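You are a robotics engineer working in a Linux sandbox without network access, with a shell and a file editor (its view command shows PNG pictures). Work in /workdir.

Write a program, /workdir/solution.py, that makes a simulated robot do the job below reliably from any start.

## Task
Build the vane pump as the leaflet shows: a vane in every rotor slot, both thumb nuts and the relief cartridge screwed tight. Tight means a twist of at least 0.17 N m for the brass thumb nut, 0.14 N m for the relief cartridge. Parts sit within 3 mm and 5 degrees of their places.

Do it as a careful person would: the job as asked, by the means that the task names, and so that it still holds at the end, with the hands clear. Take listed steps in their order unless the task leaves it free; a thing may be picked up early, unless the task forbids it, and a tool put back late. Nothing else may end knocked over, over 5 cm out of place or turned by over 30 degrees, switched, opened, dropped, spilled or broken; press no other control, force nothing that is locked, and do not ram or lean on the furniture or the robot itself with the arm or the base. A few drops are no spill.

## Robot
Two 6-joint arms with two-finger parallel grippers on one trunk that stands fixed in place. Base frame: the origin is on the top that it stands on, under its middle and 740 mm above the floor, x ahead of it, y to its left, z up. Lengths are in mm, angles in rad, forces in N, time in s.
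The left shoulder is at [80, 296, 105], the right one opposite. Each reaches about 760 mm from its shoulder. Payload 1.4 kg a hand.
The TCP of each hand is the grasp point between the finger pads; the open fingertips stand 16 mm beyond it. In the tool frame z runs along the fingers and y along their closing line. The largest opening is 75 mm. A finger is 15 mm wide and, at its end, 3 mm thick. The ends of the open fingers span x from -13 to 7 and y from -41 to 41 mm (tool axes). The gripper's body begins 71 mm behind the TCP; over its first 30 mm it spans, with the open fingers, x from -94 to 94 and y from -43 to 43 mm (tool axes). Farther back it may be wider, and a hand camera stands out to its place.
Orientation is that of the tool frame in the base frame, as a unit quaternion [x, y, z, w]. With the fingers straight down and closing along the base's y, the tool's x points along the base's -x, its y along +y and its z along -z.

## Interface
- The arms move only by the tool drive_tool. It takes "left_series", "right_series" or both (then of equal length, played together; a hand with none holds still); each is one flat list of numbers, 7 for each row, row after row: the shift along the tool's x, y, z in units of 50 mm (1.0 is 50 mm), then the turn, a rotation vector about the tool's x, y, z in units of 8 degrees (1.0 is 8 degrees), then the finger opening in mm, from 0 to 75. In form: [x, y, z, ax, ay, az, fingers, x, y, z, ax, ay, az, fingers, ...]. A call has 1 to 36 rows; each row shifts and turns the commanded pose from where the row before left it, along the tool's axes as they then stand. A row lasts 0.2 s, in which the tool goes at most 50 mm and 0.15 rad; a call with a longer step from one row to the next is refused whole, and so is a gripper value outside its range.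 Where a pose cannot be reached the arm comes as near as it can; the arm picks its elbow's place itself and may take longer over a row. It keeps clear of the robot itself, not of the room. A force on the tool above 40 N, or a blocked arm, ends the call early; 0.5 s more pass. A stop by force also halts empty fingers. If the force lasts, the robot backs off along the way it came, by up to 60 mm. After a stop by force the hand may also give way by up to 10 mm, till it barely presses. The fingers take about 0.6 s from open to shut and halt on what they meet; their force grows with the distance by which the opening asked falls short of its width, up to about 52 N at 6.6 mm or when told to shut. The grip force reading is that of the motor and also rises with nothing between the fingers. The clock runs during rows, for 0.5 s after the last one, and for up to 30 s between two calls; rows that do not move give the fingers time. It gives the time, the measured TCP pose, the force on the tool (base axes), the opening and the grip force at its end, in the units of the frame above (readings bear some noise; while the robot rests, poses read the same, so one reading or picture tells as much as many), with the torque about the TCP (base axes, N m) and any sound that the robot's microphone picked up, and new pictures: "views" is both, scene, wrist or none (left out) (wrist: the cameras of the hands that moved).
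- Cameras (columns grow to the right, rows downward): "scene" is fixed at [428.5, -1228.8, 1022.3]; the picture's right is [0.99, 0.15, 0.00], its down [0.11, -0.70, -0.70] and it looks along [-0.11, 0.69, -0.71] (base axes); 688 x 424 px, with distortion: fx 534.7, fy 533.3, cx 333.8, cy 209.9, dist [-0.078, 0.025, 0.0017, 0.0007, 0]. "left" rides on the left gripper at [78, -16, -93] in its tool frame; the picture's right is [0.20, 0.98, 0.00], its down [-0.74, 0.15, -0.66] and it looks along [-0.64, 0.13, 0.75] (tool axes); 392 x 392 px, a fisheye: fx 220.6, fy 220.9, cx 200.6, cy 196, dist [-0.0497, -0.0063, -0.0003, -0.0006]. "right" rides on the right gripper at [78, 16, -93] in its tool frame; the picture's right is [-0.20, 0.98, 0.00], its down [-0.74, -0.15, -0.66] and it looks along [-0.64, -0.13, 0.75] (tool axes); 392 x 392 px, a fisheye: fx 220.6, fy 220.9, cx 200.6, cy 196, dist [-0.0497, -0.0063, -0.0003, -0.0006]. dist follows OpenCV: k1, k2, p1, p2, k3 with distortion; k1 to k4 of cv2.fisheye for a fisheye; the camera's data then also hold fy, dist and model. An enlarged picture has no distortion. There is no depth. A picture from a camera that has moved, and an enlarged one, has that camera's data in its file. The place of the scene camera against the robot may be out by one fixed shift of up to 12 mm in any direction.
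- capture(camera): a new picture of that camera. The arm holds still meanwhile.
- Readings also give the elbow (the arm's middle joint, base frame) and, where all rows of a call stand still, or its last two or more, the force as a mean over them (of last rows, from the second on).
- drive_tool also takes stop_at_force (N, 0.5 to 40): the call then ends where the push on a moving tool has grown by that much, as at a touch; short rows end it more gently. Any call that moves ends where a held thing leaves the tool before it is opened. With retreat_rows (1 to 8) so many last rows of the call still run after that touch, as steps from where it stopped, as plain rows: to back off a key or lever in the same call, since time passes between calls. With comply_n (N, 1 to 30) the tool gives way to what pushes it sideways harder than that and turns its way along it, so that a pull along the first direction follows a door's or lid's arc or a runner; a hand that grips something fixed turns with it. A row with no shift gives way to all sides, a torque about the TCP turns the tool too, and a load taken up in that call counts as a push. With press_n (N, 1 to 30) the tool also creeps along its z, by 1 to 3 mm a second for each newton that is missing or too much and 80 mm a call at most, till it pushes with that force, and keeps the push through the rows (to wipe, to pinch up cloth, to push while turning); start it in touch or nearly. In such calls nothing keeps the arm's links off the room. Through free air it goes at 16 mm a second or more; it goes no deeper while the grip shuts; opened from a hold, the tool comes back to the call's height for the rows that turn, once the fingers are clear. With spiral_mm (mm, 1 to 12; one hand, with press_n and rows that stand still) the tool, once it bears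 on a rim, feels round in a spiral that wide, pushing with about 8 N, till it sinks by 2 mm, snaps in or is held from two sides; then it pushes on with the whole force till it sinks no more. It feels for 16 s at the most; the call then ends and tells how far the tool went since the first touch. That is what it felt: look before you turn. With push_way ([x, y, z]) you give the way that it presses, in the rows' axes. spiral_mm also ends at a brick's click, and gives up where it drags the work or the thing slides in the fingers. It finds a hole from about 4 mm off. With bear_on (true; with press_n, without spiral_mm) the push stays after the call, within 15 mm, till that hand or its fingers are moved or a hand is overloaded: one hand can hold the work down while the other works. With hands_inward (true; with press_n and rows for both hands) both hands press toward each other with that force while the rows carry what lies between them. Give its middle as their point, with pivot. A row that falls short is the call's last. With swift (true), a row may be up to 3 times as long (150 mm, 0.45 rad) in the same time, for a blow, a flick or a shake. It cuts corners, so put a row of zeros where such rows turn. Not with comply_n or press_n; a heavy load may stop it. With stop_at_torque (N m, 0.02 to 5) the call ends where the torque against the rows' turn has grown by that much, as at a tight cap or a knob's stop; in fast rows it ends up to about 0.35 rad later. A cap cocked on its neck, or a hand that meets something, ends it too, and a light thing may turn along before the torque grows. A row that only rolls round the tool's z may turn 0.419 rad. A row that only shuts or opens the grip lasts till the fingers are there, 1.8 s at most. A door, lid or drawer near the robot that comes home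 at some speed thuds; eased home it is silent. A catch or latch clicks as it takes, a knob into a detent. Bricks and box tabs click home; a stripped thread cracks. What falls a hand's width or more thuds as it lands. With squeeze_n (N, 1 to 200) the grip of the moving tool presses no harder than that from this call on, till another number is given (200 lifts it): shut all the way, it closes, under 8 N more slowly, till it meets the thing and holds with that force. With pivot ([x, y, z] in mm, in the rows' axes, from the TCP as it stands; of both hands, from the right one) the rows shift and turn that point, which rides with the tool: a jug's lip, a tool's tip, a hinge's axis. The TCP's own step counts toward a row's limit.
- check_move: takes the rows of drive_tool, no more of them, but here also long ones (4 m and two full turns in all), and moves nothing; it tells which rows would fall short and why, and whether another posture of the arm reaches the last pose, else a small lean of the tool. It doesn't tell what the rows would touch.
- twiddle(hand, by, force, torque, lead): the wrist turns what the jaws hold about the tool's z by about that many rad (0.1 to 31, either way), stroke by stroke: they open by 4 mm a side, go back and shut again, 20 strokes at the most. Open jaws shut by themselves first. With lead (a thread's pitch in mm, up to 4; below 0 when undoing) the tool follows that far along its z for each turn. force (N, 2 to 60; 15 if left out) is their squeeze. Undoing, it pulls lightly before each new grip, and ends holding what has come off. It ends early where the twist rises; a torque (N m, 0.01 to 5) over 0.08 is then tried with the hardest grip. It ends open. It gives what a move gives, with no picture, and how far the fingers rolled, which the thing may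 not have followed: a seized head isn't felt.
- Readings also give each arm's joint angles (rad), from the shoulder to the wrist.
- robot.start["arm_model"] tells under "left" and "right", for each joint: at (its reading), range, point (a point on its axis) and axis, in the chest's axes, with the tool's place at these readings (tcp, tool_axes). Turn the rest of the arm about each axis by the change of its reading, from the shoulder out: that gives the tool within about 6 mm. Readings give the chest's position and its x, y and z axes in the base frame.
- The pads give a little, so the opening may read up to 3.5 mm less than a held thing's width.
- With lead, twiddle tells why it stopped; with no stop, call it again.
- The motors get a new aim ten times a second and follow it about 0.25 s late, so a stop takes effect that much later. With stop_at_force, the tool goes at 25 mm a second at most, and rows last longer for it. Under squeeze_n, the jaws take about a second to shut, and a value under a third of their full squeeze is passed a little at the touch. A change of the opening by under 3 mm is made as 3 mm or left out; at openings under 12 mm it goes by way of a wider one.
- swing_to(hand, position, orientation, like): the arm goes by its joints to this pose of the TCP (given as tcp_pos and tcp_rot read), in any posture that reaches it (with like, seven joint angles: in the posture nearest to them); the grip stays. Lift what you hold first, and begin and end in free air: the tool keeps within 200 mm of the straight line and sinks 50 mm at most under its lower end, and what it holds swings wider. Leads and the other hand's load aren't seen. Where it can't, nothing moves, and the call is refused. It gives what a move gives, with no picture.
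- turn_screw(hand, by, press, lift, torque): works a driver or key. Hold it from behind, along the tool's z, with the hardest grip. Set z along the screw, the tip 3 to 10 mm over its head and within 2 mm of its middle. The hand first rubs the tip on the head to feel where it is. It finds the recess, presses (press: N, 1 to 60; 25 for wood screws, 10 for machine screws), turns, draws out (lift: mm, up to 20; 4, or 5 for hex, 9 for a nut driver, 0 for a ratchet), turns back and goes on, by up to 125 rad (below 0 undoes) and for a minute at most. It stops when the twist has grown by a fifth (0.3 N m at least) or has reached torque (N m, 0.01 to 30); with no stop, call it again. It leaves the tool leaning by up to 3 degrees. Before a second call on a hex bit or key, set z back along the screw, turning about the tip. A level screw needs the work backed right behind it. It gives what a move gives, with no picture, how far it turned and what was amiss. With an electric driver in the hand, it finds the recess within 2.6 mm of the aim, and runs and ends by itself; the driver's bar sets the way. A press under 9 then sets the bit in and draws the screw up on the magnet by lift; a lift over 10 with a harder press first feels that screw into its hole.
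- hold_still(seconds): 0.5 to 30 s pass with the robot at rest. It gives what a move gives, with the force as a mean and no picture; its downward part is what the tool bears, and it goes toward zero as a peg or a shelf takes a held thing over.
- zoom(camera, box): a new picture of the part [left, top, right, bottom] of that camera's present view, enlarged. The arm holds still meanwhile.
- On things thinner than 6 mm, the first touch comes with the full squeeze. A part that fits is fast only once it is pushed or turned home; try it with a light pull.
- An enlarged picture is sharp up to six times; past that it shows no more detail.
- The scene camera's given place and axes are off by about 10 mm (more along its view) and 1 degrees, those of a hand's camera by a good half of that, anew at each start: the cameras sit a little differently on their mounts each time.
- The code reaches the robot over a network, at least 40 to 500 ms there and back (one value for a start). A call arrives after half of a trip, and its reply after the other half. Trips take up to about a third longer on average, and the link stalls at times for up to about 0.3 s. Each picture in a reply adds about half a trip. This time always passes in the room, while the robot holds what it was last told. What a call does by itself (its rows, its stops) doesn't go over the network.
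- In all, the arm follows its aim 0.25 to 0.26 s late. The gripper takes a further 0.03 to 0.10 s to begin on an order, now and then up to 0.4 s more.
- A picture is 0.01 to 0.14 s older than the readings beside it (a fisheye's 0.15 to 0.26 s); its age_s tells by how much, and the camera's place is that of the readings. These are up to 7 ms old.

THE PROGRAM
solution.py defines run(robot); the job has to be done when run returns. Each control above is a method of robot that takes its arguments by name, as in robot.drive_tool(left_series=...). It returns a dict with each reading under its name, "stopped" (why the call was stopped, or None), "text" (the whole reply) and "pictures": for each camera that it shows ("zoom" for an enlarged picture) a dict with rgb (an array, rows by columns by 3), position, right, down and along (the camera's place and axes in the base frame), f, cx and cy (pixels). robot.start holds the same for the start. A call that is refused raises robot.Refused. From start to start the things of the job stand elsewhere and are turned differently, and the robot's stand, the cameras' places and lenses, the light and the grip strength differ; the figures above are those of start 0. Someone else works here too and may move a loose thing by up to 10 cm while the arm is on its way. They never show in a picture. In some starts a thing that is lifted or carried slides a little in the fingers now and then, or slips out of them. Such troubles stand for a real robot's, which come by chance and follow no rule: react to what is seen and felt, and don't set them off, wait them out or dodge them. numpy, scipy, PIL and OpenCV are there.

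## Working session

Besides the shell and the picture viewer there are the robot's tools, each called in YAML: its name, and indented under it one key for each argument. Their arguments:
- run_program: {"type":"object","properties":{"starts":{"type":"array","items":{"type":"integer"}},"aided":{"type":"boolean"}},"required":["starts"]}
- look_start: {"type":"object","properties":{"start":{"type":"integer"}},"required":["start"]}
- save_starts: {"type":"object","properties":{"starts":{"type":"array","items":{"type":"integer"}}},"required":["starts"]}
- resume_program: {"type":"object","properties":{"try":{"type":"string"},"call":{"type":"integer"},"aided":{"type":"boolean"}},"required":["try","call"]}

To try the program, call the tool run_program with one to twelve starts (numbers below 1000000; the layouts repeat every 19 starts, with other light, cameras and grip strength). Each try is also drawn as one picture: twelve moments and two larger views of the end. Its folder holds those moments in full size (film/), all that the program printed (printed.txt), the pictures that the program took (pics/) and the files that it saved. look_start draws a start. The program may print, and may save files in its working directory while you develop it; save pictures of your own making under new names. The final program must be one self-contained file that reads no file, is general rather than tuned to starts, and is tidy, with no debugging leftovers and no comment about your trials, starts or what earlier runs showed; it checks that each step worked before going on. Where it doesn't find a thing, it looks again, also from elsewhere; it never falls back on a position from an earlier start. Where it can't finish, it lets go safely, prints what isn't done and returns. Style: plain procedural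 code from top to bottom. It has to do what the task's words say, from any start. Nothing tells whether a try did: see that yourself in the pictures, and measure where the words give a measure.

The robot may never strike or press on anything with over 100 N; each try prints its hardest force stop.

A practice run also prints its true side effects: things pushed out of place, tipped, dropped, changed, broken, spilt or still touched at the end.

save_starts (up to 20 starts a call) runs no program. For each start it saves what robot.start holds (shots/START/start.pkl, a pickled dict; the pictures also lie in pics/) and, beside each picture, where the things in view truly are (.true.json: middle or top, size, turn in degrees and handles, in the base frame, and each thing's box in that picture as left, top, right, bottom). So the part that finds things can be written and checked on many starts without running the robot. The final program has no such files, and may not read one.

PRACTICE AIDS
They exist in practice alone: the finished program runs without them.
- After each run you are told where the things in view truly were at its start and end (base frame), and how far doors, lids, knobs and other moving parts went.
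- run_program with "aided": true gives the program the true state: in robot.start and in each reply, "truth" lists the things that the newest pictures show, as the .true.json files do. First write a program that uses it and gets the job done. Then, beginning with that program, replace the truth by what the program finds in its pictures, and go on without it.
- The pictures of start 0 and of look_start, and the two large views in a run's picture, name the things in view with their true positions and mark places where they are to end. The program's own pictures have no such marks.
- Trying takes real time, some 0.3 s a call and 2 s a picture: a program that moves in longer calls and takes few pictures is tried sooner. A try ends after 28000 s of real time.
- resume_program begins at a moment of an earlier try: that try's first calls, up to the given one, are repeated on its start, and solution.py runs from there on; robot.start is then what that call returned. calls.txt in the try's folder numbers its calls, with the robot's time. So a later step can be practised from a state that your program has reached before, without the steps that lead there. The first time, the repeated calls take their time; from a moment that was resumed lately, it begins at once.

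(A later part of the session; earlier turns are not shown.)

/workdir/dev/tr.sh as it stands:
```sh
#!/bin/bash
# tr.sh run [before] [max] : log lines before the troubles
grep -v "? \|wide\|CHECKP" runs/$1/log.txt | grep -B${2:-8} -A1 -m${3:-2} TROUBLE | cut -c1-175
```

run_program:
  starts: [111,103,110,100,108,106,102,112,113,99,95,130]
  aided: true

```text
start 111: the program ran to its end; ended at 2411 s after 1679 calls; force stops 0; side effects: none; picture: runs/033_start111/film.png
truly, at the start (base frame, mm): bronze port plate middle [212.0, 244.0, 4.0], turned -89.0 degrees; cam ring middle [521.0, 364.0, 12.0], turned -61.0 degrees; slotted rotor middle [446.0, 126.0, 12.0], turned -36.0 degrees; pump vane middle [178.0, 89.0, 16.0], turned -38.0 degrees; pump vane middle [154.0, 57.0, 16.0], turned -38.0 degrees; pump vane middle [129.0, 26.0, 16.0], turned -38.0 degrees; pump vane middle [104.0, -6.0, 16.0], turned -38.0 degrees; pump vane middle [210.0, 64.0, 16.0], turned -38.0 degrees; pump vane middle [185.0, 33.0, 16.0], turned -38.0 degrees; pump vane middle [160.0, 1.0, 16.0], turned -38.0 degrees; pump vane middle [136.0, -30.0, 16.0], turned -38.0 degrees; clear pump cover middle [758.0, 373.0, 6.0], turned 31.0 degrees; brass thumb nut middle [92.0, 155.0, 7.0], turned 38.0 degrees; brass thumb nut middle [335.0, -151.0, 7.0], turned -146.0 degrees; relief cartridge middle [416.0, 48.0, 13.0], turned -26.0 degrees; cartridge holder middle [170.0, -134.0, 9.0], turned -135.0 degrees
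truly, at the end (base frame, mm): cam ring middle [378.0, 173.0, 64.0], turned 45.0 degrees; slotted rotor middle [378.0, 174.0, 64.0], turned -135.0 degrees; clear pump cover middle [378.0, 173.0, 82.0], turned 45.0 degrees; brass thumb nut middle [350.0, 145.0, 95.0], turned 56.0 degrees; relief cartridge middle [313.0, 108.0, 39.0], turned -139.0 degrees; cartridge holder middle [170.0, -134.0, 9.0], turned -135.0 degrees; vane holder middle [157.0, 28.0, 6.0], turned -128.0 degrees
The pump is built.

start 103: the program ran to its end; ended at 1587 s after 1193 calls; force stops 0; side effects: none; picture: runs/033_start103/film.png
truly, at the start (base frame, mm): bronze port plate middle [241.0, -266.0, 4.0], turned -114.0 degrees; cam ring middle [422.0, -19.0, 12.0], turned 36.0 degrees; slotted rotor middle [87.0, 124.0, 12.0], turned 128.0 degrees; pump vane middle [433.0, -247.0, 16.0], turned 53.0 degrees; pump vane middle [465.0, -271.0, 16.0], turned 53.0 degrees; pump vane middle [497.0, -295.0, 16.0], turned 53.0 degrees; pump vane middle [529.0, -319.0, 16.0], turned 53.0 degrees; pump vane middle [457.0, -215.0, 16.0], turned 53.0 degrees; pump vane middle [489.0, -239.0, 16.0], turned 53.0 degrees; pump vane middle [521.0, -263.0, 16.0], turned 53.0 degrees; pump vane middle [553.0, -287.0, 16.0], turned 53.0 degrees; clear pump cover middle [201.0, 19.0, 6.0], turned 25.0 degrees; brass thumb nut middle [316.0, -455.0, 7.0], turned -163.0 degrees; brass thumb nut middle [402.0, -300.0, 7.0], turned -160.0 degrees; relief cartridge middle [706.0, -328.0, 13.0], turned -133.0 degrees; vane holder middle [493.0, -267.0, 6.0], turned -37.0 degrees
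truly, at the end (base frame, mm): bronze port plate middle [322.0, -117.0, 48.0], turned 135.0 degrees; cam ring middle [322.0, -117.0, 64.0], turned -45.0 degrees; slotted rotor middle [322.0, -117.0, 64.0], turned 45.0 degrees; pump vane middle [321.0, -133.0, 64.0], turned 90.0 degrees; pump vane middle [332.0, -128.0, 64.0], turned -45.0 degrees; pump vane middle [321.0, -100.0, 64.0], turned 89.0 degrees; pump vane middle [336.0, -117.0, 64.0], turned -1.0 degrees; pump vane middle [304.0, -117.0, 64.0], turned 4.0 degrees; pump vane middle [332.0, -107.0, 64.0], turned 46.0 degrees; clear pump cover middle [322.0, -117.0, 82.0], turned -45.0 degrees; brass thumb nut middle [293.0, -88.0, 95.0], turned 9.0 degrees; brass thumb nut middle [350.0, -145.0, 95.0], turned -49.0 degrees; relief cartridge middle [387.0, -182.0, 39.0], turned -101.0 degrees; vane holder middle [497.0, -269.0, 6.0], turned -37.0 degrees; cartridge holder middle [629.0, -325.0, 9.0], turned -45.0 degrees
Trouble: the relief cartridge does not sit in the fingers as it should.
The pump is built.

start 110: the program ran to its end; ended at 1775 s after 1272 calls; force stops 0; side effects: none; picture: runs/033_start110/film.png
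truly, at the start (base frame, mm): bronze port plate middle [444.0, -88.0, 4.0], turned -123.0 degrees; cam ring middle [125.0, -76.0, 12.0], turned 103.0 degrees; slotted rotor middle [331.0, 46.0, 12.0], turned -118.0 degrees; pump vane middle [454.0, -337.0, 16.0], turned 55.0 degrees; pump vane middle [487.0, -360.0, 16.0], turned 55.0 degrees; pump vane middle [519.0, -383.0, 16.0], turned 55.0 degrees; pump vane middle [552.0, -406.0, 16.0], turned 55.0 degrees; pump vane middle [477.0, -305.0, 16.0], turned 55.0 degrees; pump vane middle [510.0, -327.0, 16.0], turned 55.0 degrees; pump vane middle [542.0, -350.0, 16.0], turned 55.0 degrees; pump vane middle [575.0, -373.0, 16.0], turned 55.0 degrees; clear pump cover middle [197.0, 231.0, 6.0], turned -151.0 degrees; brass thumb nut middle [405.0, -384.0, 7.0], turned 118.0 degrees; brass thumb nut middle [659.0, -389.0, 7.0], turned -109.0 degrees; relief cartridge middle [441.0, -239.0, 13.0], turned -129.0 degrees; vane holder middle [514.0, -355.0, 6.0], turned -35.0 degrees
truly, at the end (base frame, mm): bronze port plate middle [322.0, -117.0, 48.0], turned 135.0 degrees; cam ring middle [322.0, -117.0, 64.0], turned 135.0 degrees; slotted rotor middle [321.0, -117.0, 64.0], turned -135.0 degrees; pump vane middle [331.0, -127.0, 64.0], turned 135.0 degrees; pump vane middle [321.0, -133.0, 64.0], turned 90.0 degrees; pump vane middle [336.0, -117.0, 64.0], turned -1.0 degrees; pump vane middle [309.0, -128.0, 64.0], turned -135.0 degrees; pump vane middle [311.0, -106.0, 64.0], turned -45.0 degrees; clear pump cover middle [322.0, -117.0, 82.0], turned -45.0 degrees; brass thumb nut middle [293.0, -88.0, 95.0], turned -103.0 degrees; brass thumb nut middle [73.0, 181.0, 13.0], turned -86.0 degrees;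 relief cartridge middle [441.0, -239.0, 13.0], turned -129.0 degrees; vane holder middle [515.0, -356.0, 6.0], turned -35.0 degrees; cartridge holder middle [629.0, -325.0, 9.0], turned -45.0 degrees
Trouble: the right arm was stopped: stopped in row 12 (right hand): the held thing left the tool; the commanded pose is now the measured one.
Trouble: the thumb nut is nowhere to be seen.
Trouble: the thumb nut is nowhere to be seen.
Trouble: the thumb nut is nowhere to be seen.
Trouble: the thumb nut is nowhere to be seen.
Trouble: the thumb nut is nowhere to be seen.
Trouble: the thumb nut is nowhere to be seen.
Not done: second thumb nut, relief cartridge.

start 100: the program ran to its end; ended at 1774 s after 1224 calls; force stops 0; side effects: none; picture: runs/033_start100/film.png
truly, at the start (base frame, mm): bronze port plate middle [394.0, -28.0, 4.0], turned 19.0 degrees; cam ring middle [247.0, -212.0, 12.0], turned 19.0 degrees; slotted rotor middle [130.0, -12.0, 12.0], turned 112.0 degrees; pump vane middle [311.0, -343.0, 16.0], turned 82.0 degrees; pump vane middle [350.0, -348.0, 16.0], turned 82.0 degrees; pump vane middle [390.0, -354.0, 16.0], turned 82.0 degrees; pump vane middle [429.0, -359.0, 16.0], turned 82.0 degrees; pump vane middle [316.0, -303.0, 16.0], turned 82.0 degrees; pump vane middle [356.0, -309.0, 16.0], turned 82.0 degrees; pump vane middle [395.0, -314.0, 16.0], turned 82.0 degrees; pump vane middle [435.0, -320.0, 16.0], turned 82.0 degrees; clear pump cover middle [134.0, 171.0, 6.0], turned 82.0 degrees; brass thumb nut middle [618.0, -465.0, 7.0], turned -4.0 degrees; brass thumb nut middle [619.0, -191.0, 7.0], turned 177.0 degrees; relief cartridge middle [479.0, -420.0, 13.0], turned 46.0 degrees; vane holder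 middle [373.0, -331.0, 6.0], turned -8.0 degrees
truly, at the end (base frame, mm): bronze port plate middle [322.0, -117.0, 48.0], turned 135.0 degrees; cam ring middle [322.0, -117.0, 64.0], turned -45.0 degrees; slotted rotor middle [321.0, -117.0, 64.0], turned 45.0 degrees; pump vane middle [337.0, -117.0, 64.0], turned -180.0 degrees; pump vane middle [332.0, -128.0, 64.0], turned 135.0 degrees; pump vane middle [321.0, -133.0, 64.0], turned 90.0 degrees; pump vane middle [309.0, -128.0, 64.0], turned 45.0 degrees; clear pump cover middle [322.0, -116.0, 82.0], turned -45.0 degrees; brass thumb nut middle [350.0, -145.0, 95.0], turned 144.0 degrees; brass thumb nut middle [293.0, -88.0, 95.0], turned -49.0 degrees; relief cartridge middle [387.0, -182.0, 39.0], turned -146.0 degrees; vane holder middle [375.0, -332.0, 6.0], turned -8.0 degrees
The pump is built.

start 108: the program ran to its end; ended at 1707 s after 1232 calls; force stops 0; side effects: none; picture: runs/033_start108/film.png
truly, at the start (base frame, mm): bronze port plate middle [178.0, -224.0, 4.0], turned -5.0 degrees; cam ring middle [388.0, 17.0, 12.0], turned -168.0 degrees; slotted rotor middle [202.0, 239.0, 12.0], turned -132.0 degrees; pump vane middle [418.0, -290.0, 16.0], turned 22.0 degrees; pump vane middle [433.0, -327.0, 16.0], turned 22.0 degrees; pump vane middle [448.0, -364.0, 16.0], turned 22.0 degrees; pump vane middle [463.0, -402.0, 16.0], turned 22.0 degrees; pump vane middle [456.0, -275.0, 16.0], turned 22.0 degrees; pump vane middle [470.0, -312.0, 16.0], turned 22.0 degrees; pump vane middle [485.0, -350.0, 16.0], turned 22.0 degrees; pump vane middle [500.0, -387.0, 16.0], turned 22.0 degrees; clear pump cover middle [180.0, -39.0, 6.0], turned -145.0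 degrees; brass thumb nut middle [591.0, -229.0, 7.0], turned -65.0 degrees; brass thumb nut middle [532.0, -437.0, 7.0], turned 130.0 degrees; relief cartridge middle [687.0, -417.0, 13.0], turned 166.0 degrees; vane holder middle [459.0, -338.0, 6.0], turned -68.0 degrees
truly, at the end (base frame, mm): bronze port plate middle [322.0, -117.0, 48.0], turned -45.0 degrees; cam ring middle [322.0, -117.0, 64.0], turned -45.0 degrees; slotted rotor middle [321.0, -117.0, 64.0], turned 134.0 degrees; pump vane middle [340.0, -117.0, 64.0], turned 0.0 degrees; pump vane middle [321.0, -132.0, 64.0], turned 90.0 degrees; pump vane middle [311.0, -127.0, 64.0], turned 45.0 degrees; pump vane middle [321.0, -102.0, 64.0], turned 90.0 degrees; pump vane middle [305.0, -117.0, 64.0], turned 0.0 degrees; pump vane middle [332.0, -106.0, 64.0], turned 45.0 degrees; pump vane middle [332.0, -128.0, 64.0], turned -45.0 degrees; clear pump cover middle [321.0, -117.0, 82.0], turned 135.0 degrees; brass thumb nut middle [350.0, -145.0, 95.0], turned 139.0 degrees; brass thumb nut middle [293.0, -88.0, 95.0], turned 18.0 degrees; relief cartridge middle [387.0, -182.0, 39.0], turned -168.0 degrees; vane holder middle [460.0, -338.0, 6.0], turned -68.0 degrees; cartridge holder middle [629.0, -325.0, 9.0], turned -45.0 degrees
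The pump is built.

start 106: the program ran to its end; ended at 1771 s after 1319 calls; force stops 0; side effects: none; picture: runs/033_start106/film.png
truly, at the start (base frame, mm): bronze port plate middle [534.0, 279.0, 4.0], turned -139.0 degrees; cam ring middle [473.0, 77.0, 12.0], turned 38.0 degrees; slotted rotor middle [331.0, 306.0, 12.0], turned -43.0 degrees; pump vane middle [185.0, 91.0, 16.0], turned -75.0 degrees; clear pump cover middle [565.0, 444.0, 6.0], turned 73.0 degrees; brass thumb nut middle [375.0, -91.0, 7.0], turned 33.0 degrees; cartridge holder middle [170.0, -134.0, 9.0], turned -135.0 degrees; vane holder middle [170.0, 67.0, 6.0], turned -165.0 degrees; leaflet middle [628.0, -22.0, 133.0], turned -135.0 degrees; leaflet middle [793.0, -199.0, 133.0], turned 45.0 degrees
truly, at the end (base frame, mm): bronze port plate middle [378.0, 173.0, 48.0], turned -135.0 degrees; cam ring middle [378.0, 173.0, 64.0], turned -135.0 degrees; slotted rotor middle [378.0, 173.0, 64.0], turned -45.0 degrees; clear pump cover middle [378.0, 173.0, 82.0], turned 44.0 degrees; brass thumb nut middle [407.0, 202.0, 95.0], turned 49.0 degrees; brass thumb nut middle [350.0, 145.0, 95.0], turned 149.0 degrees; relief cartridge middle [313.0, 108.0, 39.0], turned -146.0 degrees; cartridge holder middle [170.0, -134.0, 9.0], turned -135.0 degrees; vane holder middle [171.0, 66.0, 6.0], turned -165.0 degrees
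Trouble: the rotor is not where it was.
The pump is built.

start 102: the program ran to its end; ended at 1733 s after 1426 calls; force stops 0; side effects: none; picture: runs/033_start102/film.png
truly, at the start (base frame, mm): bronze port plate middle [172.0, -101.0, 4.0], turned -104.0 degrees; cam ring middle [238.0, 18.0, 12.0], turned 137.0 degrees; slotted rotor middle [471.0, -187.0, 12.0], turned -52.0 degrees; pump vane middle [384.0, -363.0, 16.0], turned 19.0 degrees; pump vane middle [397.0, -400.0, 16.0], turned 19.0 degrees; pump vane middle [410.0, -438.0, 16.0], turned 19.0 degrees; pump vane middle [423.0, -476.0, 16.0], turned 19.0 degrees; pump vane middle [421.0, -349.0, 16.0], turned 19.0 degrees; pump vane middle [435.0, -387.0, 16.0], turned 19.0 degrees; pump vane middle [448.0, -425.0, 16.0], turned 19.0 degrees; pump vane middle [461.0, -463.0, 16.0], turned 19.0 degrees; clear pump cover middle [105.0, 134.0, 6.0], turned 30.0 degrees; brass thumb nut middle [544.0, -515.0, 7.0], turned 62.0 degrees; brass thumb nut middle [266.0, -329.0, 7.0], turned -168.0 degrees; relief cartridge middle [669.0, -485.0, 13.0], turned 26.0 degrees; vane holder middle [422.0, -413.0, 6.0], turned -71.0 degrees
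truly, at the end (base frame, mm): bronze port plate middle [322.0, -188.0, 48.0], turned 135.0 degrees; cam ring middle [322.0, -188.0, 64.0], turned -45.0 degrees; slotted rotor middle [322.0, -188.0, 64.0], turned -45.0 degrees; pump vane middle [304.0, -188.0, 64.0], turned 2.0 degrees; pump vane middle [332.0, -178.0, 64.0], turned 46.0 degrees; pump vane middle [332.0, -199.0, 64.0], turned -45.0 degrees; pump vane middle [321.0, -204.0, 64.0], turned 89.0 degrees; pump vane middle [310.0, -177.0, 64.0], turned -46.0 degrees; pump vane middle [336.0, -188.0, 64.0], turned 0.0 degrees; pump vane middle [322.0, -172.0, 64.0], turned 90.0 degrees; pump vane middle [310.0, -199.0, 64.0], turned 45.0 degrees; clear pump cover middle [322.0, -188.0, 82.0], turned -45.0 degrees; brass thumb nut middle [350.0, -216.0, 95.0], turned 47.0 degrees; brass thumb nut middle [293.0, -159.0, 95.0], turned -49.0 degrees; relief cartridge middle [387.0, -252.0, 39.0], turned -101.0 degrees; vane holder middle [424.0, -414.0, 6.0], turned -71.0 degrees
Trouble: the right arm was stopped: stopped in row 11 (right hand): the held thing left the tool; the commanded pose is now the measured one.
Trouble: the fingers did not get round the cover.
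Trouble: the right arm fell short.
Trouble: the cover is not where it was.
Trouble: the fingers did not get round the relief cartridge.
The pump is built.

start 112: the program ran to its end; ended at 1878 s after 1023 calls; force stops 0; side effects: none; picture: runs/033_start112/film.png
truly, at the start (base frame, mm): bronze port plate middle [183.0, -57.0, 4.0], turned -71.0 degrees; cam ring middle [72.0, 104.0, 12.0], turned -58.0 degrees; slotted rotor middle [209.0, 57.0, 12.0], turned 159.0 degrees; pump vane middle [266.0, -361.0, 16.0], turned 37.0 degrees; pump vane middle [290.0, -393.0, 16.0], turned 37.0 degrees; pump vane middle [314.0, -425.0, 16.0], turned 37.0 degrees; pump vane middle [338.0, -457.0, 16.0], turned 37.0 degrees; pump vane middle [298.0, -337.0, 16.0], turned 37.0 degrees; pump vane middle [322.0, -369.0, 16.0], turned 37.0 degrees; pump vane middle [346.0, -401.0, 16.0], turned 37.0 degrees; pump vane middle [370.0, -433.0, 16.0], turned 37.0 degrees; clear pump cover middle [381.0, -65.0, 6.0], turned 149.0 degrees; brass thumb nut middle [498.0, -277.0, 7.0], turned 12.0 degrees; brass thumb nut middle [589.0, -304.0, 7.0], turned 47.0 degrees; relief cartridge middle [235.0, -215.0, 13.0], turned -7.0 degrees; vane holder middle [318.0, -397.0, 6.0], turned -53.0 degrees
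truly, at the end (base frame, mm): bronze port plate middle [322.0, -188.0, 48.0], turned 135.0 degrees; cam ring middle [322.0, -188.0, 64.0], turned 135.0 degrees; slotted rotor middle [321.0, -188.0, 64.0], turned 135.0 degrees; pump vane middle [336.0, -188.0, 64.0], turned -1.0 degrees; pump vane middle [321.0, -203.0, 64.0], turned 89.0 degrees; pump vane middle [310.0, -176.0, 64.0], turned -45.0 degrees; pump vane middle [321.0, -173.0, 64.0], turned 90.0 degrees; pump vane middle [332.0, -177.0, 64.0], turned 45.0 degrees; pump vane middle [305.0, -188.0, 64.0], turned 0.0 degrees; pump vane middle [332.0, -198.0, 64.0], turned -43.0 degrees; pump vane middle [310.0, -199.0, 64.0], turned 45.0 degrees; clear pump cover middle [321.0, -187.0, 82.0], turned 136.0 degrees; brass thumb nut middle [293.0, -159.0, 95.0], turned 121.0 degrees; brass thumb nut middle [350.0, -216.0, 95.0], turned 12.0 degrees; relief cartridge middle [387.0, -252.0, 39.0], turned -89.0 degrees; vane holder middle [319.0, -398.0, 6.0], turned -53.0 degrees
The pump is built.

start 113: the program ran to its end; ended at 1688 s after 1128 calls; force stops 0; side effects: none; picture: runs/033_start113/film.png
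truly, at the start (base frame, mm): bronze port plate middle [471.0, -158.0, 4.0], turned -82.0 degrees; cam ring middle [108.0, -44.0, 12.0], turned 63.0 degrees; slotted rotor middle [298.0, -45.0, 12.0], turned -13.0 degrees; pump vane middle [432.0, -397.0, 16.0], turned 43.0 degrees; pump vane middle [459.0, -427.0, 16.0], turned 43.0 degrees; pump vane middle [486.0, -456.0, 16.0], turned 43.0 degrees; pump vane middle [513.0, -485.0, 16.0], turned 43.0 degrees; pump vane middle [461.0, -370.0, 16.0], turned 43.0 degrees; pump vane middle [488.0, -399.0, 16.0], turned 43.0 degrees; pump vane middle [515.0, -429.0, 16.0], turned 43.0 degrees; pump vane middle [543.0, -458.0, 16.0], turned 43.0 degrees; clear pump cover middle [247.0, 171.0, 6.0], turned 15.0 degrees; brass thumb nut middle [416.0, -513.0, 7.0], turned 106.0 degrees; brass thumb nut middle [466.0, -290.0, 7.0], turned -153.0 degrees; relief cartridge middle [523.0, -327.0, 13.0], turned 119.0 degrees; leaflet middle [694.0, 227.0, 133.0], turned 135.0 degrees
truly, at the end (base frame, mm): bronze port plate middle [322.0, -188.0, 48.0], turned -45.0 degrees; cam ring middle [321.0, -188.0, 64.0], turned -45.0 degrees; slotted rotor middle [321.0, -187.0, 64.0], turned -45.0 degrees; pump vane middle [309.0, -199.0, 64.0], turned 44.0 degrees; pump vane middle [321.0, -172.0, 64.0], turned 90.0 degrees; pump vane middle [309.0, -175.0, 64.0], turned 135.0 degrees; pump vane middle [331.0, -198.0, 64.0], turned 136.0 degrees; pump vane middle [332.0, -177.0, 64.0], turned 46.0 degrees; pump vane middle [304.0, -187.0, 64.0], turned -1.0 degrees; pump vane middle [336.0, -188.0, 64.0], turned 0.0 degrees; pump vane middle [321.0, -203.0, 64.0], turned -92.0 degrees; clear pump cover middle [322.0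, -187.0, 82.0], turned 134.0 degrees; brass thumb nut middle [350.0, -216.0, 95.0], turned -114.0 degrees; brass thumb nut middle [293.0, -159.0, 95.0], turned -51.0 degrees; relief cartridge middle [387.0, -252.0, 39.0], turned -157.0 degrees; vane holder middle [489.0, -428.0, 6.0], turned -47.0 degrees
Trouble: the port plate is not where it was.
The pump is built.

start 99: the program ran to its end; ended at 1761 s after 1170 calls; force stops 0; side effects: none; picture: runs/033_start99/film.png
truly, at the start (base frame, mm): bronze port plate middle [251.0, 63.0, 4.0], turned 125.0 degrees; cam ring middle [473.0, -144.0, 12.0], turned -141.0 degrees; slotted rotor middle [197.0, -105.0, 12.0], turned -162.0 degrees; pump vane middle [359.0, -368.0, 16.0], turned 15.0 degrees; pump vane middle [369.0, -407.0, 16.0], turned 15.0 degrees; pump vane middle [379.0, -445.0, 16.0], turned 15.0 degrees; pump vane middle [389.0, -484.0, 16.0], turned 15.0 degrees; pump vane middle [398.0, -358.0, 16.0], turned 15.0 degrees; pump vane middle [408.0, -396.0, 16.0], turned 15.0 degrees; pump vane middle [418.0, -435.0, 16.0], turned 15.0 degrees; pump vane middle [428.0, -474.0, 16.0], turned 15.0 degrees; clear pump cover middle [162.0, 194.0, 6.0], turned 7.0 degrees; brass thumb nut middle [317.0, -28.0, 7.0], turned -150.0 degrees; brass thumb nut middle [504.0, -237.0, 7.0], turned -51.0 degrees; relief cartridge middle [532.0, -473.0, 13.0], turned 45.0 degrees; vane holder middle [394.0, -421.0, 6.0], turned -75.0 degrees
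truly, at the end (base frame, mm): bronze port plate middle [321.0, -187.0, 48.0], turned -45.0 degrees; cam ring middle [322.0, -188.0, 64.0], turned 135.0 degrees; slotted rotor middle [321.0, -187.0, 64.0], turned -135.0 degrees; pump vane middle [336.0, -188.0, 64.0], turned 1.0 degrees; pump vane middle [309.0, -199.0, 64.0], turned 44.0 degrees; pump vane middle [332.0, -198.0, 64.0], turned -45.0 degrees; pump vane middle [321.0, -202.0, 64.0], turned 90.0 degrees; pump vane middle [321.0, -172.0, 64.0], turned 90.0 degrees; pump vane middle [332.0, -177.0, 64.0], turned 45.0 degrees; pump vane middle [305.0, -187.0, 64.0], turned 0.0 degrees; pump vane middle [309.0, -176.0, 64.0], turned -45.0 degrees; clear pump cover middle [322.0, -188.0, 82.0], turned 135.0 degrees; brass thumb nut middle [293.0, -159.0, 95.0], turned -63.0 degrees; brass thumb nut middle [350.0, -216.0, 95.0], turned 29.0 degrees; relief cartridge middle [387.0, -252.0, 39.0], turned -155.0 degrees; vane holder middle [396.0, -421.0, 6.0], turned -76.0 degrees
The pump is built.

start 95: the program ran to its end; ended at 1706 s after 1213 calls; force stops 0; side effects: none; picture: runs/033_start95/film.png
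truly, at the start (base frame, mm): bronze port plate middle [174.0, -200.0, 4.0], turned 32.0 degrees; cam ring middle [303.0, -33.0, 12.0], turned -36.0 degrees; slotted rotor middle [215.0, 68.0, 12.0], turned 0.0 degrees; pump vane middle [450.0, -363.0, 16.0], turned 39.0 degrees; pump vane middle [475.0, -394.0, 16.0], turned 39.0 degrees; pump vane middle [481.0, -338.0, 16.0], turned 39.0 degrees; pump vane middle [506.0, -368.0, 16.0], turned 39.0 degrees; clear pump cover middle [147.0, 201.0, 6.0], turned -100.0 degrees; brass thumb nut middle [519.0, -596.0, 7.0], turned 36.0 degrees; brass thumb nut middle [356.0, -396.0, 7.0], turned -148.0 degrees; relief cartridge middle [539.0, -308.0, 13.0], turned 73.0 degrees; leaflet middle [694.0, 227.0, 133.0], turned 135.0 degrees; leaflet middle [555.0, -74.0, 133.0], turned -45.0 degrees; vane holder middle [503.0, -397.0, 6.0], turned -51.0 degrees
truly, at the end (base frame, mm): bronze port plate middle [322.0, -188.0, 48.0], turned -45.0 degrees; cam ring middle [321.0, -188.0, 64.0], turned -45.0 degrees; slotted rotor middle [321.0, -187.0, 64.0], turned -45.0 degrees; pump vane middle [321.0, -203.0, 64.0], turned 90.0 degrees; pump vane middle [333.0, -199.0, 64.0], turned -46.0 degrees; pump vane middle [310.0, -199.0, 64.0], turned 46.0 degrees; pump vane middle [310.0, -176.0, 64.0], turned 135.0 degrees; pump vane middle [321.0, -172.0, 64.0], turned 90.0 degrees; pump vane middle [304.0, -187.0, 64.0], turned 1.0 degrees; pump vane middle [336.0, -188.0, 64.0], turned 0.0 degrees; pump vane middle [331.0, -177.0, 64.0], turned 46.0 degrees; clear pump cover middle [321.0, -187.0, 82.0], turned 135.0 degrees; brass thumb nut middle [350.0, -216.0, 95.0], turned 159.0 degrees; brass thumb nut middle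 [293.0, -159.0, 95.0], turned -7.0 degrees; relief cartridge middle [387.0, -252.0, 39.0], turned -89.0 degrees; vane holder middle [505.0, -398.0, 6.0], turned -51.0 degrees
Trouble: the cover does not come in line with its seat.
The pump is built.

start 130: the program ran to its end; ended at 2306 s after 1657 calls; force stops 0; side effects: none; picture: runs/033_start130/film.png
truly, at the start (base frame, mm): bronze port plate middle [212.0, 244.0, 4.0], turned -89.0 degrees; cam ring middle [521.0, 364.0, 12.0], turned -61.0 degrees; slotted rotor middle [446.0, 126.0, 12.0], turned -36.0 degrees; clear pump cover middle [758.0, 373.0, 6.0], turned 31.0 degrees; brass thumb nut middle [92.0, 155.0, 7.0], turned 38.0 degrees; brass thumb nut middle [335.0, -151.0, 7.0], turned -146.0 degrees; relief cartridge middle [416.0, 48.0, 13.0], turned -26.0 degrees; cartridge holder middle [170.0, -134.0, 9.0], turned -135.0 degrees; leaflet middle [618.0, -13.0, 133.0], turned -139.0 degrees; vane holder middle [157.0, 29.0, 6.0], turned -128.0 degrees; leaflet middle [793.0, -199.0, 133.0], turned 45.0 degrees
truly, at the end (base frame, mm): bronze port plate middle [378.0, 173.0, 48.0], turned 45.0 degrees; cam ring middle [378.0, 173.0, 64.0], turned 45.0 degrees; slotted rotor middle [378.0, 173.0, 64.0], turned 45.0 degrees; clear pump cover middle [379.0, 173.0, 82.0], turned 45.0 degrees; brass thumb nut middle [407.0, 202.0, 95.0], turned 138.0 degrees; brass thumb nut middle [350.0, 145.0, 95.0], turned 59.0 degrees; relief cartridge middle [313.0, 108.0, 39.0], turned -139.0 degrees; cartridge holder middle [170.0, -134.0, 9.0], turned -135.0 degrees; vane holder middle [158.0, 30.0, 6.0], turned -128.0 degrees
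Trouble: the port plate is not where it was.
Trouble: the seat of the thumb nut is out of reach.
The pump is built.
```

View /workdir/runs/033_start110/film.png

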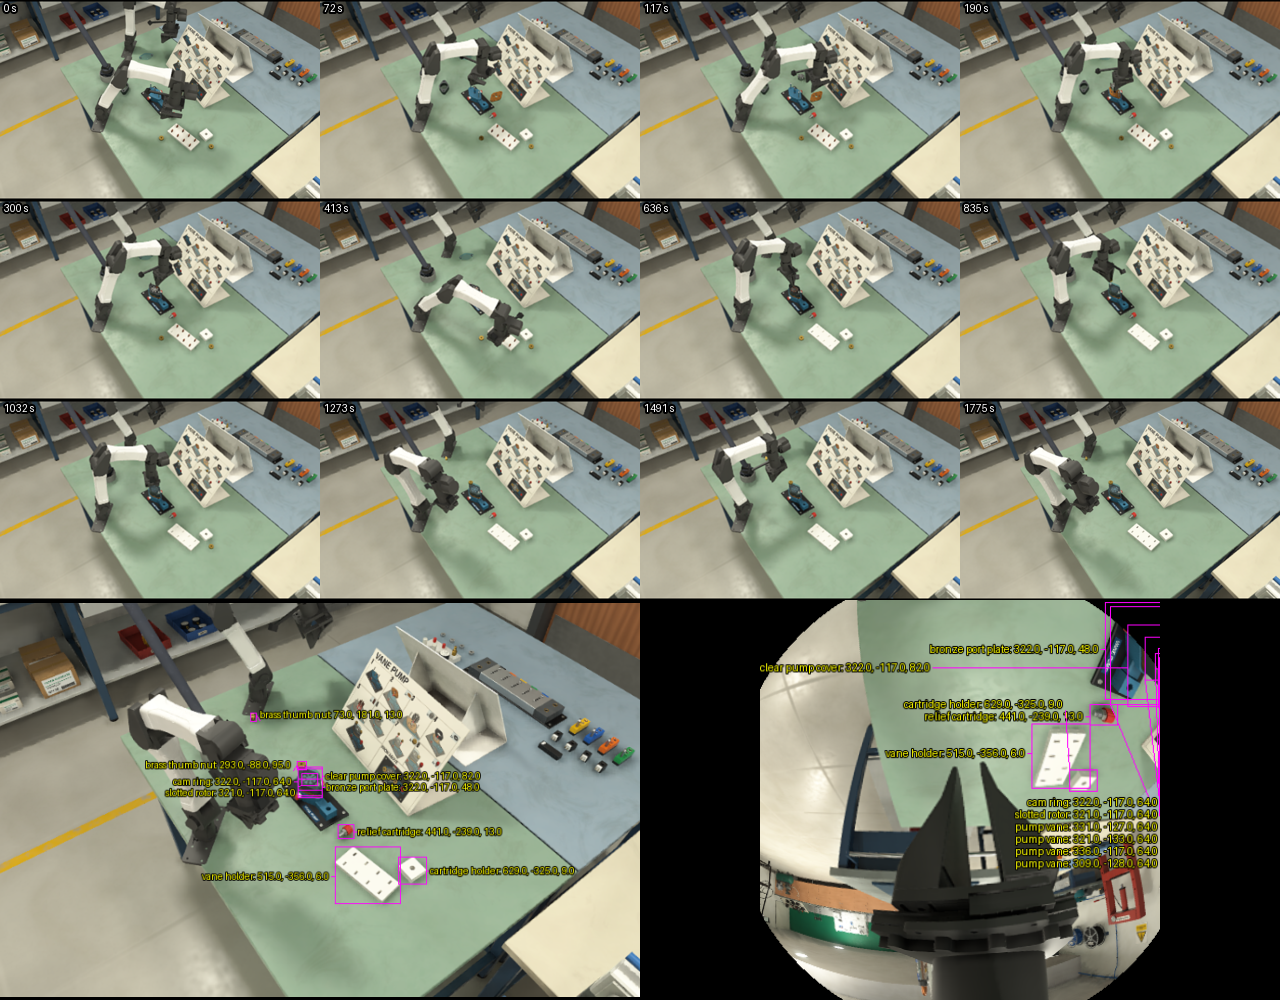

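```bash
cd /workdir; dev/tr.sh 033_start110 14 1 | cut -c1-220; echo; dev/tr.sh 033_start102 10 5 | cut -c1-220
```

```text
1140.0 #218 thumb nut r f1462 score 0.48 len 2405 [ 0.98 -1.    1.56  0.06 -0.07 -0.19]
1143.3 #219 thumb nut r f1462 score 0.46 len 2974 [0.17 0.33 0.14 0.01 0.   0.22]
1149.9 picked thumb nut miss 1.0 [ 0.19  1.17  0.36 -0.    0.01  0.  ] width 23.4 57.0
1152.6 #220 held thumb nut r f1462 score 0.53 len 2519 [-0.27  0.09 -0.26  0.13  0.14  4.38]
1161.4 #221 held thumb nut r f1462 score 0.49 len 2530 [ 0.01  0.01 -0.   -0.    0.02 -0.02]
1165.3 dip 6.089358379467715 2.18385432692207 [-1.4, -3.9, 4.5]
1166.7 dip 2.18385432692207 1.90023378819701 [-1.5, -6.7, 6.5]
1168.1 dip 1.90023378819701 1.865325368624621 [-0.3, -6.2, 6.8]
1168.1 set down [ 6.61 -0.22  1.87  0.01  0.01  0.01]
1171.8 plan thumb nut tilt 0.0 [1.42 0.36 1.78 1.01 0.   0.16] [ 0.4   0.29  1.52  1.33  0.   -0.68]
1177.2 #222 thumb nut r f1423 score 0.54 len 2481 [-2.59  0.44  1.57 -0.12 -1.   10.19]
1180.3 #223 thumb nut r f1462 score 0.55 len 2975 [ 1.83 -0.05 -1.28  0.08 -0.08  0.02]
1185.0 picked thumb nut miss 0.8 [-0.15 -0.1  -0.03 -0.01  0.    0.  ] width 23.4 56.9
1188.0 #224 held thumb nut r f1462 score 0.60 len 2541 [-0.66  0.02  0.47 -0.09  0.23  4.81]
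1193.7 TROUBLE the right arm was stopped: stopped in row 12 (right hand): the held thing left the tool; the commanded pose is now the measured one
1193.7     send:158 < send:34 < follow:207 < travel:221 < carry_over:172 < start_nut:131 < fit_nut:147 < attempt:49

  71.9 #9 pump r f479 score 0.46 len 5279 [ 0.51 -0.9  -0.76 -0.02 -0.08 -0.13]
  78.2 #10 leaflet r f206 score 0.47 len 1382 [22.52 -8.12  3.11 -0.45  0.31 -0.74]
  95.4 STEP 2 stack ['port plate', 44.0]
 100.5 #26 port plate r f596 score 0.50 len 2302 [ 4.25  0.43  2.4   0.39 -0.53 -0.19]
 100.5 #27 cam ring r f768 score 0.62 len 1948 [ 1.6  -1.65  2.65 -0.14 -0.38 -0.21]
 100.5 plan port plate tilt 0.0 [1.14 0.08 2.13 0.93 0.01 0.19] [ 0.29  0.12  1.91  1.11 -0.   -1.08]
 104.8 #28 port plate r f585 score 0.50 len 3028 [ 0.76  0.2  -0.72  0.02  0.17  0.3 ]
 108.0 #29 port plate r f545 score 0.46 len 3317 [ 0.45  0.89 -1.05  0.22  0.1  -0.16]
 111.2 picked port plate miss 0.6 [ 0.39 -0.06 -0.32  0.   -0.   -0.  ] width 59.2 55.3
 114.0 #30 held port plate r f528 score 0.52 len 3233 [-0.2  -0.01  0.19 -0.14  0.04  0.03]
 119.8 TROUBLE the right arm was stopped: stopped in row 11 (right hand): the held thing left the tool; the commanded pose is now the measured one
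 119.8     send:158 < send:34 < follow:207 < travel:221 < carry_over:172 < fit_part:199 < stack:210 < attempt:49
--
 564.2 #160 rotor r f1182 score 0.56 len 3178 [ 0.13  0.05  0.12  0.01  0.02 -0.21]
 564.2 lined miss 0.9 [-0.28  0.59 26.57  0.01  0.    0.  ] moved 0.0
 566.4 dipped [ 0.65 -0.89 16.21 -0.03 -0.02  0.  ] entry 24.0 [-3.2, -2.4, -1.5]
 569.9 #161 rotor r f1295 score 0.53 len 4094 [-1.8   0.73  0.21  0.07  0.2   0.22]
 569.9 #162 seated vane r f1462 score 1.00 len 0 [-0.   -0.    0.49  0.    0.   -0.  ]
 569.9 STEP 13 stack ['cover', 76.0]
 577.2 #163 cover r f950 score 0.57 len 1226 [-3.79  1.08  6.2   0.71  0.05  3.  ]
 577.2 plan cover tilt 0.0 [ 1.42  0.83  1.02  1.28  0.01 -0.88] [ 0.3   0.11  1.8   1.23 -0.   -1.07]
 589.3 #164 cover r f538 score 0.60 len 1472 [-0.74 -0.1   0.57  0.82  0.47 -0.24]
 592.1 #165 cover r f546 score 0.51 len 1711 [ 0.71 -0.34 -1.19 -0.52  0.31 -0.16]
 602.0 TROUBLE the fingers did not get round the cover
 602.0     pick:99 < fetch:135 < fit_part:193 < stack:210 < attempt:49
 617.4 TROUBLE the right arm fell short
 617.4     travel:225 < park:78 < relay:107 < fetch:136 < fit_part:193 < stack:210 < attempt:49
 636.5 #166 pump l f483 score 0.42 len 2839 [ 16.67 -17.34  22.08  -1.17  -4.1   -1.97]
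 642.7 #167 pump l f477 score 0.52 len 4112 [-3.29  0.67 -1.39 -0.02  0.93  0.59]
 652.9 #168 pump l f468 score 0.40 len 4089 [ 3.24 -2.86  5.25  0.05  0.12 -0.61]
 657.6 #169 pump l f448 score 0.53 len 3434 [-1.87 -2.38 -1.14 -0.48  0.9   0.16]
 663.0 #170 pump l f454 score 0.51 len 4147 [-2.29  1.97 -1.57  0.18  0.71  0.23]
 674.7 #171 pump l f449 score 0.45 len 4454 [-2.61  0.11 -0.07  0.38  0.67 -0.5 ]
 682.7 #172 cover l f653 score 0.16 len 1297 [23.39 -3.78 -5.95 -1.43 -0.4  15.33]
 682.7 TROUBLE the cover is not where it was
 682.7     approach:44 < relay:110 < fetch:136 < fit_part:193 < stack:210 < attempt:49
--
1380.3 #240 thumb nut r f1462 score 0.53 len 2976 [-0.36  0.52 -1.08  0.14  0.16 -9.05]
1390.4 stroke stopped the right arm was stopped: stopped in row 12 (right hand): the torque grew by the amount asked; the commanded pose is now the measured one [0.02, -0.04, 
1396.1 #241 thumb nut r f1462 score 0.53 len 2998 [ 1.16  1.36 -0.74  0.22  0.22  2.48]
1413.2 tighten 0.07 [0.08 0.15 0.15 0.19 0.2  0.2  0.23 0.27 0.27 0.31 0.36 0.34 0.35]
1418.4 #242 pump r f343 score 0.55 len 3615 [-0.62 -0.75 -1.05 -0.07  0.12  0.1 ]
1418.4 #243 seated thumb nut r f1462 score 0.49 len 2800 [  1.45   0.05   0.76   0.03  -0.05 -11.06]
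1418.4 STEP 16 fit_cartridge []
1423.2 relay relief cartridge right tilt 40.0 31 [-0.37  1.03  0.77  0.69  0.27  0.34] [218.6  -40.81  12.09]
1435.4 #244 relief cartridge r f1365 score 0.51 len 2632 [-2.75  0.69  2.12  4.95  0.22  0.12]
1438.8 #245 relief cartridge r f1382 score 0.52 len 2981 [ -0.43  -0.44   0.11 -13.04   0.02   0.07]
1449.8 TROUBLE the fingers did not get round the relief cartridge
1449.8     pick:99 < relay:114 < fetch:136 < fit_part:193 < fit_cartridge:154 < attempt:49
```

```bash
cd /workdir; for r in runs/0{2[2-9],3[0-3]}_start*; do f=$r/log.txt; [ -f $f ] || continue; n=$(grep -c " picked " $f); s=$(grep -n "TROUBLE.*\(left the tool\|slipped out\)" $f | head -3 | cut -d: -f1 | tr '\n' ' '); o=""; for k in $s; do o="$o [$(head -$k $f | grep -c ' picked ') $(head -$k $f | grep ' picked ' | tail -1 | awk '{print $3,$4}') t=$(sed -n ${k}p $f | awk '{print $1}')]"; done; echo "$(basename $r) picks=$n $o $(grep -c 'not where it was' $f) | $(tail -1 $r/printed.txt | cut -c1-60)"; done
```

```text
022_start2 picks=0  0 | 
022_start4 picks=0  0 | 
023_start4 picks=11  0 | Not done: vane 6, vane 7, vane 8, cover, first thumb nut, se
024_start38 picks=16  0 | 
024_start39 picks=17  0 | The pump is built.
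024_start40 picks=13  1 | 
024_start41 picks=18  0 | The pump is built.
024_start43 picks=2  0 | 
024_start45 picks=11  0 | 
024_start46 picks=1  0 | 
024_start47 picks=13  0 | 
024_start48 picks=13  2 | 
024_start49 picks=18  1 | The pump is built.
024_start50 picks=17  [1 port plate t=137.3] 0 | The pump is built.
024_start51 picks=12  1 | 
025_start8 picks=0  0 | 
026_start8 picks=0  0 | 
027_start2 picks=0  0 | 
028_start59 picks=16  0 | The pump is built.
028_start68 picks=14  0 | 
029_start57 picks=17  0 | The pump is built.
029_start60 picks=16  [16 relief cartridge t=2487.9] 3 | 
029_start61 picks=18  [1 port plate t=175.1] [2 port plate t=257.5] [4 cam ring t=423.1] 1 | The pump is built.
029_start64 picks=17  0 | The pump is built.
029_start65 picks=6  4 | 
029_start66 picks=12  6 | 
029_start67 picks=17  [2 rotor miss t=285.9] 0 | The pump is built.
029_start70 picks=20  0 | The pump is built.
029_start72 picks=8  8 | 
029_start74 picks=18  0 | The pump is built.
029_start75 picks=16  0 | The pump is built.
029_start87 picks=18  0 | The pump is built.
031_start44 picks=1  0 | Not done: rotor, cam ring, vane 1, vane 2, vane 3, vane 4, v
031_start54 picks=12  0 | 
031_start58 picks=18  [1 port plate t=161.9] 0 | The pump is built.
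031_start62 picks=17  4 | The pump is built.
031_start69 picks=17  0 | The pump is built.
031_start73 picks=12  1 | 
031_start78 picks=17  0 | The pump is built.
031_start79 picks=17  0 | The pump is built.
031_start84 picks=15  6 | 
031_start85 picks=17  0 | The pump is built.
031_start86 picks=16  1 | The pump is built.
031_start91 picks=14  0 | Not done: second thumb nut, relief cartridge.
032_start62 picks=0  0 | 
032_start84 picks=0  0 | 
033_start100 picks=17  0 | The pump is built.
033_start102 picks=18  [1 port plate t=119.8] 1 | The pump is built.
033_start103 picks=17  0 | The pump is built.
033_start106 picks=17  1 | The pump is built.
033_start108 picks=17  0 | The pump is built.
033_start110 picks=16  [16 thumb nut t=1193.7] 0 | Not done: second thumb nut, relief cartridge.
033_start111 picks=18  0 | The pump is built.
033_start112 picks=16  0 | The pump is built.
033_start113 picks=16  1 | The pump is built.
033_start130 picks=19  1 | The pump is built.
033_start95 picks=17  0 | The pump is built.
033_start99 picks=16  0 | The pump is built.
```

```bash
cd /workdir; dev/tr.sh 033_start103 8 1 | cut -c1-220; echo; dev/tr.sh 033_start95 14 1 | cut -c1-220;  echo; dev/tr.sh 033_start130 8 2 | cut -c1-220; grep -A8 " drag " runs/033_start1{11,30}/log.txt | cut -c18-220
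```

```text
1249.5 STEP 16 fit_cartridge []
1254.2 #250 relief cartridge r f744 score 0.40 len 1266 [ -0.21  -7.62   6.76 -14.08  -0.61  -0.33]
1254.2 #251 cartridge holder r f454 score 0.73 len 1104 [-0.94 -4.87  3.72 -0.31 -0.21 -0.58]
1259.9 relay relief cartridge right tilt 44.00000000000003 44 [ 0.03  0.99  0.86  0.59 -0.34 -0.39] [ 348.47 -454.71   12.09]
1272.0 #252 relief cartridge r f1034 score 0.38 len 2594 [-3.5   3.56 -3.73 21.73  0.48 -0.56]
1275.3 #253 relief cartridge r f939 score 0.36 len 2862 [ 0.75 -1.82 -0.06  4.29  0.1  -0.15]
1285.5 picked relief cartridge miss 1.0 [ 0.09  0.17  0.79 -0.01  0.    0.  ] width 43.3 53.1
1288.3 #254 held relief cartridge r f912 score 0.17 len 2502 [ 2.24  1.5  -1.33  9.61 -0.92  1.86]
1288.3 TROUBLE the relief cartridge does not sit in the fingers as it should
1288.3     sight_held:301 < pick:112 < relay:114 < fetch:136 < fit_part:193 < fit_cartridge:154 < attempt:49

 627.7 picked cover miss 2.2 [-0.13 -0.75  2.08  0.    0.02  0.  ] width 58.5 52.0
 630.5 #161 held cover r f726 score 0.40 len 1766 [-1.03 -0.51 -0.42 -0.13  0.13  0.06]
 636.9 #162 held cover r f720 score 0.52 len 1754 [-0.08 -0.06 -0.06  0.02 -0.06  0.07]
 636.9 #163 pump r f229 score 0.52 len 2804 [ 0.77 -2.05 -0.98 -0.61 -0.03 -0.07]
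 649.7 lined miss 4.5 [ 2.51 -0.92 24.44  0.01  0.01 -0.  ] moved 19.8
 649.7 #164 held cover r f720 score 0.48 len 1750 [-0.09 -0.03  0.02 -0.01  0.02  0.03]
 649.7 #165 pump r f220 score 0.48 len 3166 [ 0.56 -0.18 -0.04 -0.3   0.04  0.08]
 661.8 lined miss 5.3 [ 2.74 -1.56 23.51  0.01  0.   -0.  ] moved 3.3
 661.8 #166 held cover r f720 score 0.49 len 1751 [-0.07 -0.01  0.01 -0.01  0.01  0.03]
 661.8 #167 pump r f220 score 0.47 len 3157 [ 0.52 -0.05 -0.02 -0.18  0.11 -0.1 ]
 672.9 lined miss 3.5 [ 1.76 -0.98 24.21  0.01  0.01 -0.01] moved 2.8
 672.9 #168 held cover r f719 score 0.51 len 1750 [-0.07 -0.    0.09 -0.   -0.04  0.03]
 672.9 #169 pump r f220 score 0.49 len 3094 [ 0.22 -0.09 -0.27 -0.33  0.15  0.13]
 684.0 lined miss 4.0 [ 2.02 -1.2  23.15  0.01  0.   -0.01] moved 3.1
 684.0 TROUBLE the cover does not come in line with its seat
 684.0     offer:207 < insert:218 < fit_part:200 < stack:210 < attempt:49

 175.0 #53 pump r f383 score 0.55 len 4446 [-1.19 -0.37  0.33 -0.1   0.36 -0.15]
 181.1 #54 pump r f400 score 0.43 len 4963 [ 1.35 -0.07 -0.28  0.05  0.02 -0.17]
 193.3 #55 pump r f391 score 0.46 len 4814 [0.56 1.03 0.07 0.06 0.26 0.05]
 229.2 STEP 2 stack ['port plate', 44.0]
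 242.1 #68 port plate l f611 score 0.46 len 2438 [ 0.11 -0.92 -0.22 -0.31 -0.25 -1.06]
 242.1 plan port plate tilt 0.0 [-0.52 -0.2   2.43  0.92  0.01 -1.05] [-0.48  0.29  1.72  1.13  0.   -1.88]
 251.9 #69 port plate l f626 score 0.01 len 3031 [-3.35 -1.27  0.18  0.3   0.23  4.1 ]
 251.9 #70 port plate l f409 score 0.01 len 2077 [ 1.92  8.61 -0.76  0.31  0.22 -3.39]
 251.9 TROUBLE the port plate is not where it was
 251.9     sight_or_lose:266 < pick:89 < fetch:135 < fit_part:193 < stack:210 < attempt:49
--
1125.8 #235 thumb nut l f931 score 0.36 len 1217 [ 2.79  0.06  0.98 -0.07 -0.37 -0.07]
1125.8 plan thumb nut tilt 0.0 [-1.12 -0.21  2.45  0.91  0.01  0.27] [-0.36  0.34  1.49  1.31 -0.   -2.  ]
1131.3 #236 thumb nut l f1462 score 0.38 len 2433 [-2.79 -1.4  -0.08 -0.17  0.21  0.09]
1135.0 #237 thumb nut l f1462 score 0.41 len 2905 [-0.44  0.67 -0.29  0.15  0.12 -0.15]
1137.0 picked thumb nut miss 0.7 [ 0.31  0.52  0.11  0.   -0.   -0.  ] width 23.5 51.6
1140.1 #238 held thumb nut l f1462 score 0.45 len 2422 [ 0.24 -0.24 -0.34  0.1  -0.05 -4.88]
1146.0 #239 held thumb nut l f1462 score 0.45 len 2421 [ 0.01 -0.01 -0.02 -0.03 -0.02  0.02]
1146.0 #240 pump l f280 score 0.44 len 4695 [ 1.51  1.18  0.02 -0.1  -0.17  0.08]
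1146.0 TROUBLE the seat of the thumb nut is out of reach
1146.0     line_up:180 < offer:202 < start_nut:132 < fit_nut:147 < attempt:49
/log.txt:1135.1 drag 1.0500000000000005 1.57 [ 0.18  1.15  0.92  0.02 -0.07  1.53]
/log.txt-1143.7 #233 cover l f561 score 0.56 len 1582 [ 3.55 -0.06 -1.57 -0.65 -1.43  0.07]
/log.txt-1150.0 pressed [-0.89 -4.82  9.18  0.09 -0.    0.01] [-1.2, -0.1, 4.4]
/log.txt-1154.6 dragged [-0.62 -2.96 16.11  0.11  0.    0.  ] [6.6, 1.0, 0.6]
/log.txt-1161.6 #234 cover l f617 score 0.59 len 1089 [-27.44  11.94   3.01  -0.41   1.1    0.21]
/log.txt-1161.6 plan cover tilt 44.00000000000003 [0.06 1.05 0.79 0.56 0.19 0.21] [-0.6   0.08  1.92  0.8   0.7   1.06]
/log.txt-1167.7 #235 cover l f837 score 0.53 len 1813 [ 0.31 -0.83  0.11  0.34 -0.15 -0.04]
/log.txt-1171.8 #236 cover l f735 score 0.42 len 1896 [ 1.43  0.32 -1.94  0.41  0.18 -0.06]
/log.txt-1180.5 picked cover miss 1.1 [-0.84 -0.16  1.03  0.    0.01 -0.  ] width 58.7 51.9

/log.txt:1051.0 drag 1.0500000000000005 1.57 [ 0.18  1.16  0.91  0.02 -0.07  1.53]
/log.txt-1059.4 #224 cover l f622 score 0.44 len 1551 [ 3.44  2.4  -1.76 -0.47 -1.24  0.07]
/log.txt-1065.7 pressed [-1.07 -5.09  9.85  0.1  -0.    0.01] [-2.1, -2.2, 4.0]
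/log.txt-1070.6 dragged [-0.34 -1.56 16.2   0.12  0.01  0.  ] [7.6, 0.4, 0.8]
/log.txt-1077.7 #225 cover l f605 score 0.45 len 1138 [-28.24  12.14   2.48   0.01   1.16   0.31]
/log.txt-1077.7 plan cover tilt 44.00000000000003 [0.06 1.05 0.79 0.56 0.19 0.21] [-0.6   0.08  1.93  0.78  0.69  1.05]
/log.txt-1083.8 #226 cover l f897 score 0.41 len 1782 [-0.24 -0.96  0.27  0.25 -0.11 -0.14]
/log.txt-1087.7 #227 cover l f821 score 0.30 len 1812 [ 1.93 -0.39 -0.16  0.07  0.04  0.3 ]
/log.txt-1094.9 picked cover miss 1.0 [-0.06  0.68  1.18  0.    0.01 -0.  ] width 58.6 51.9
```

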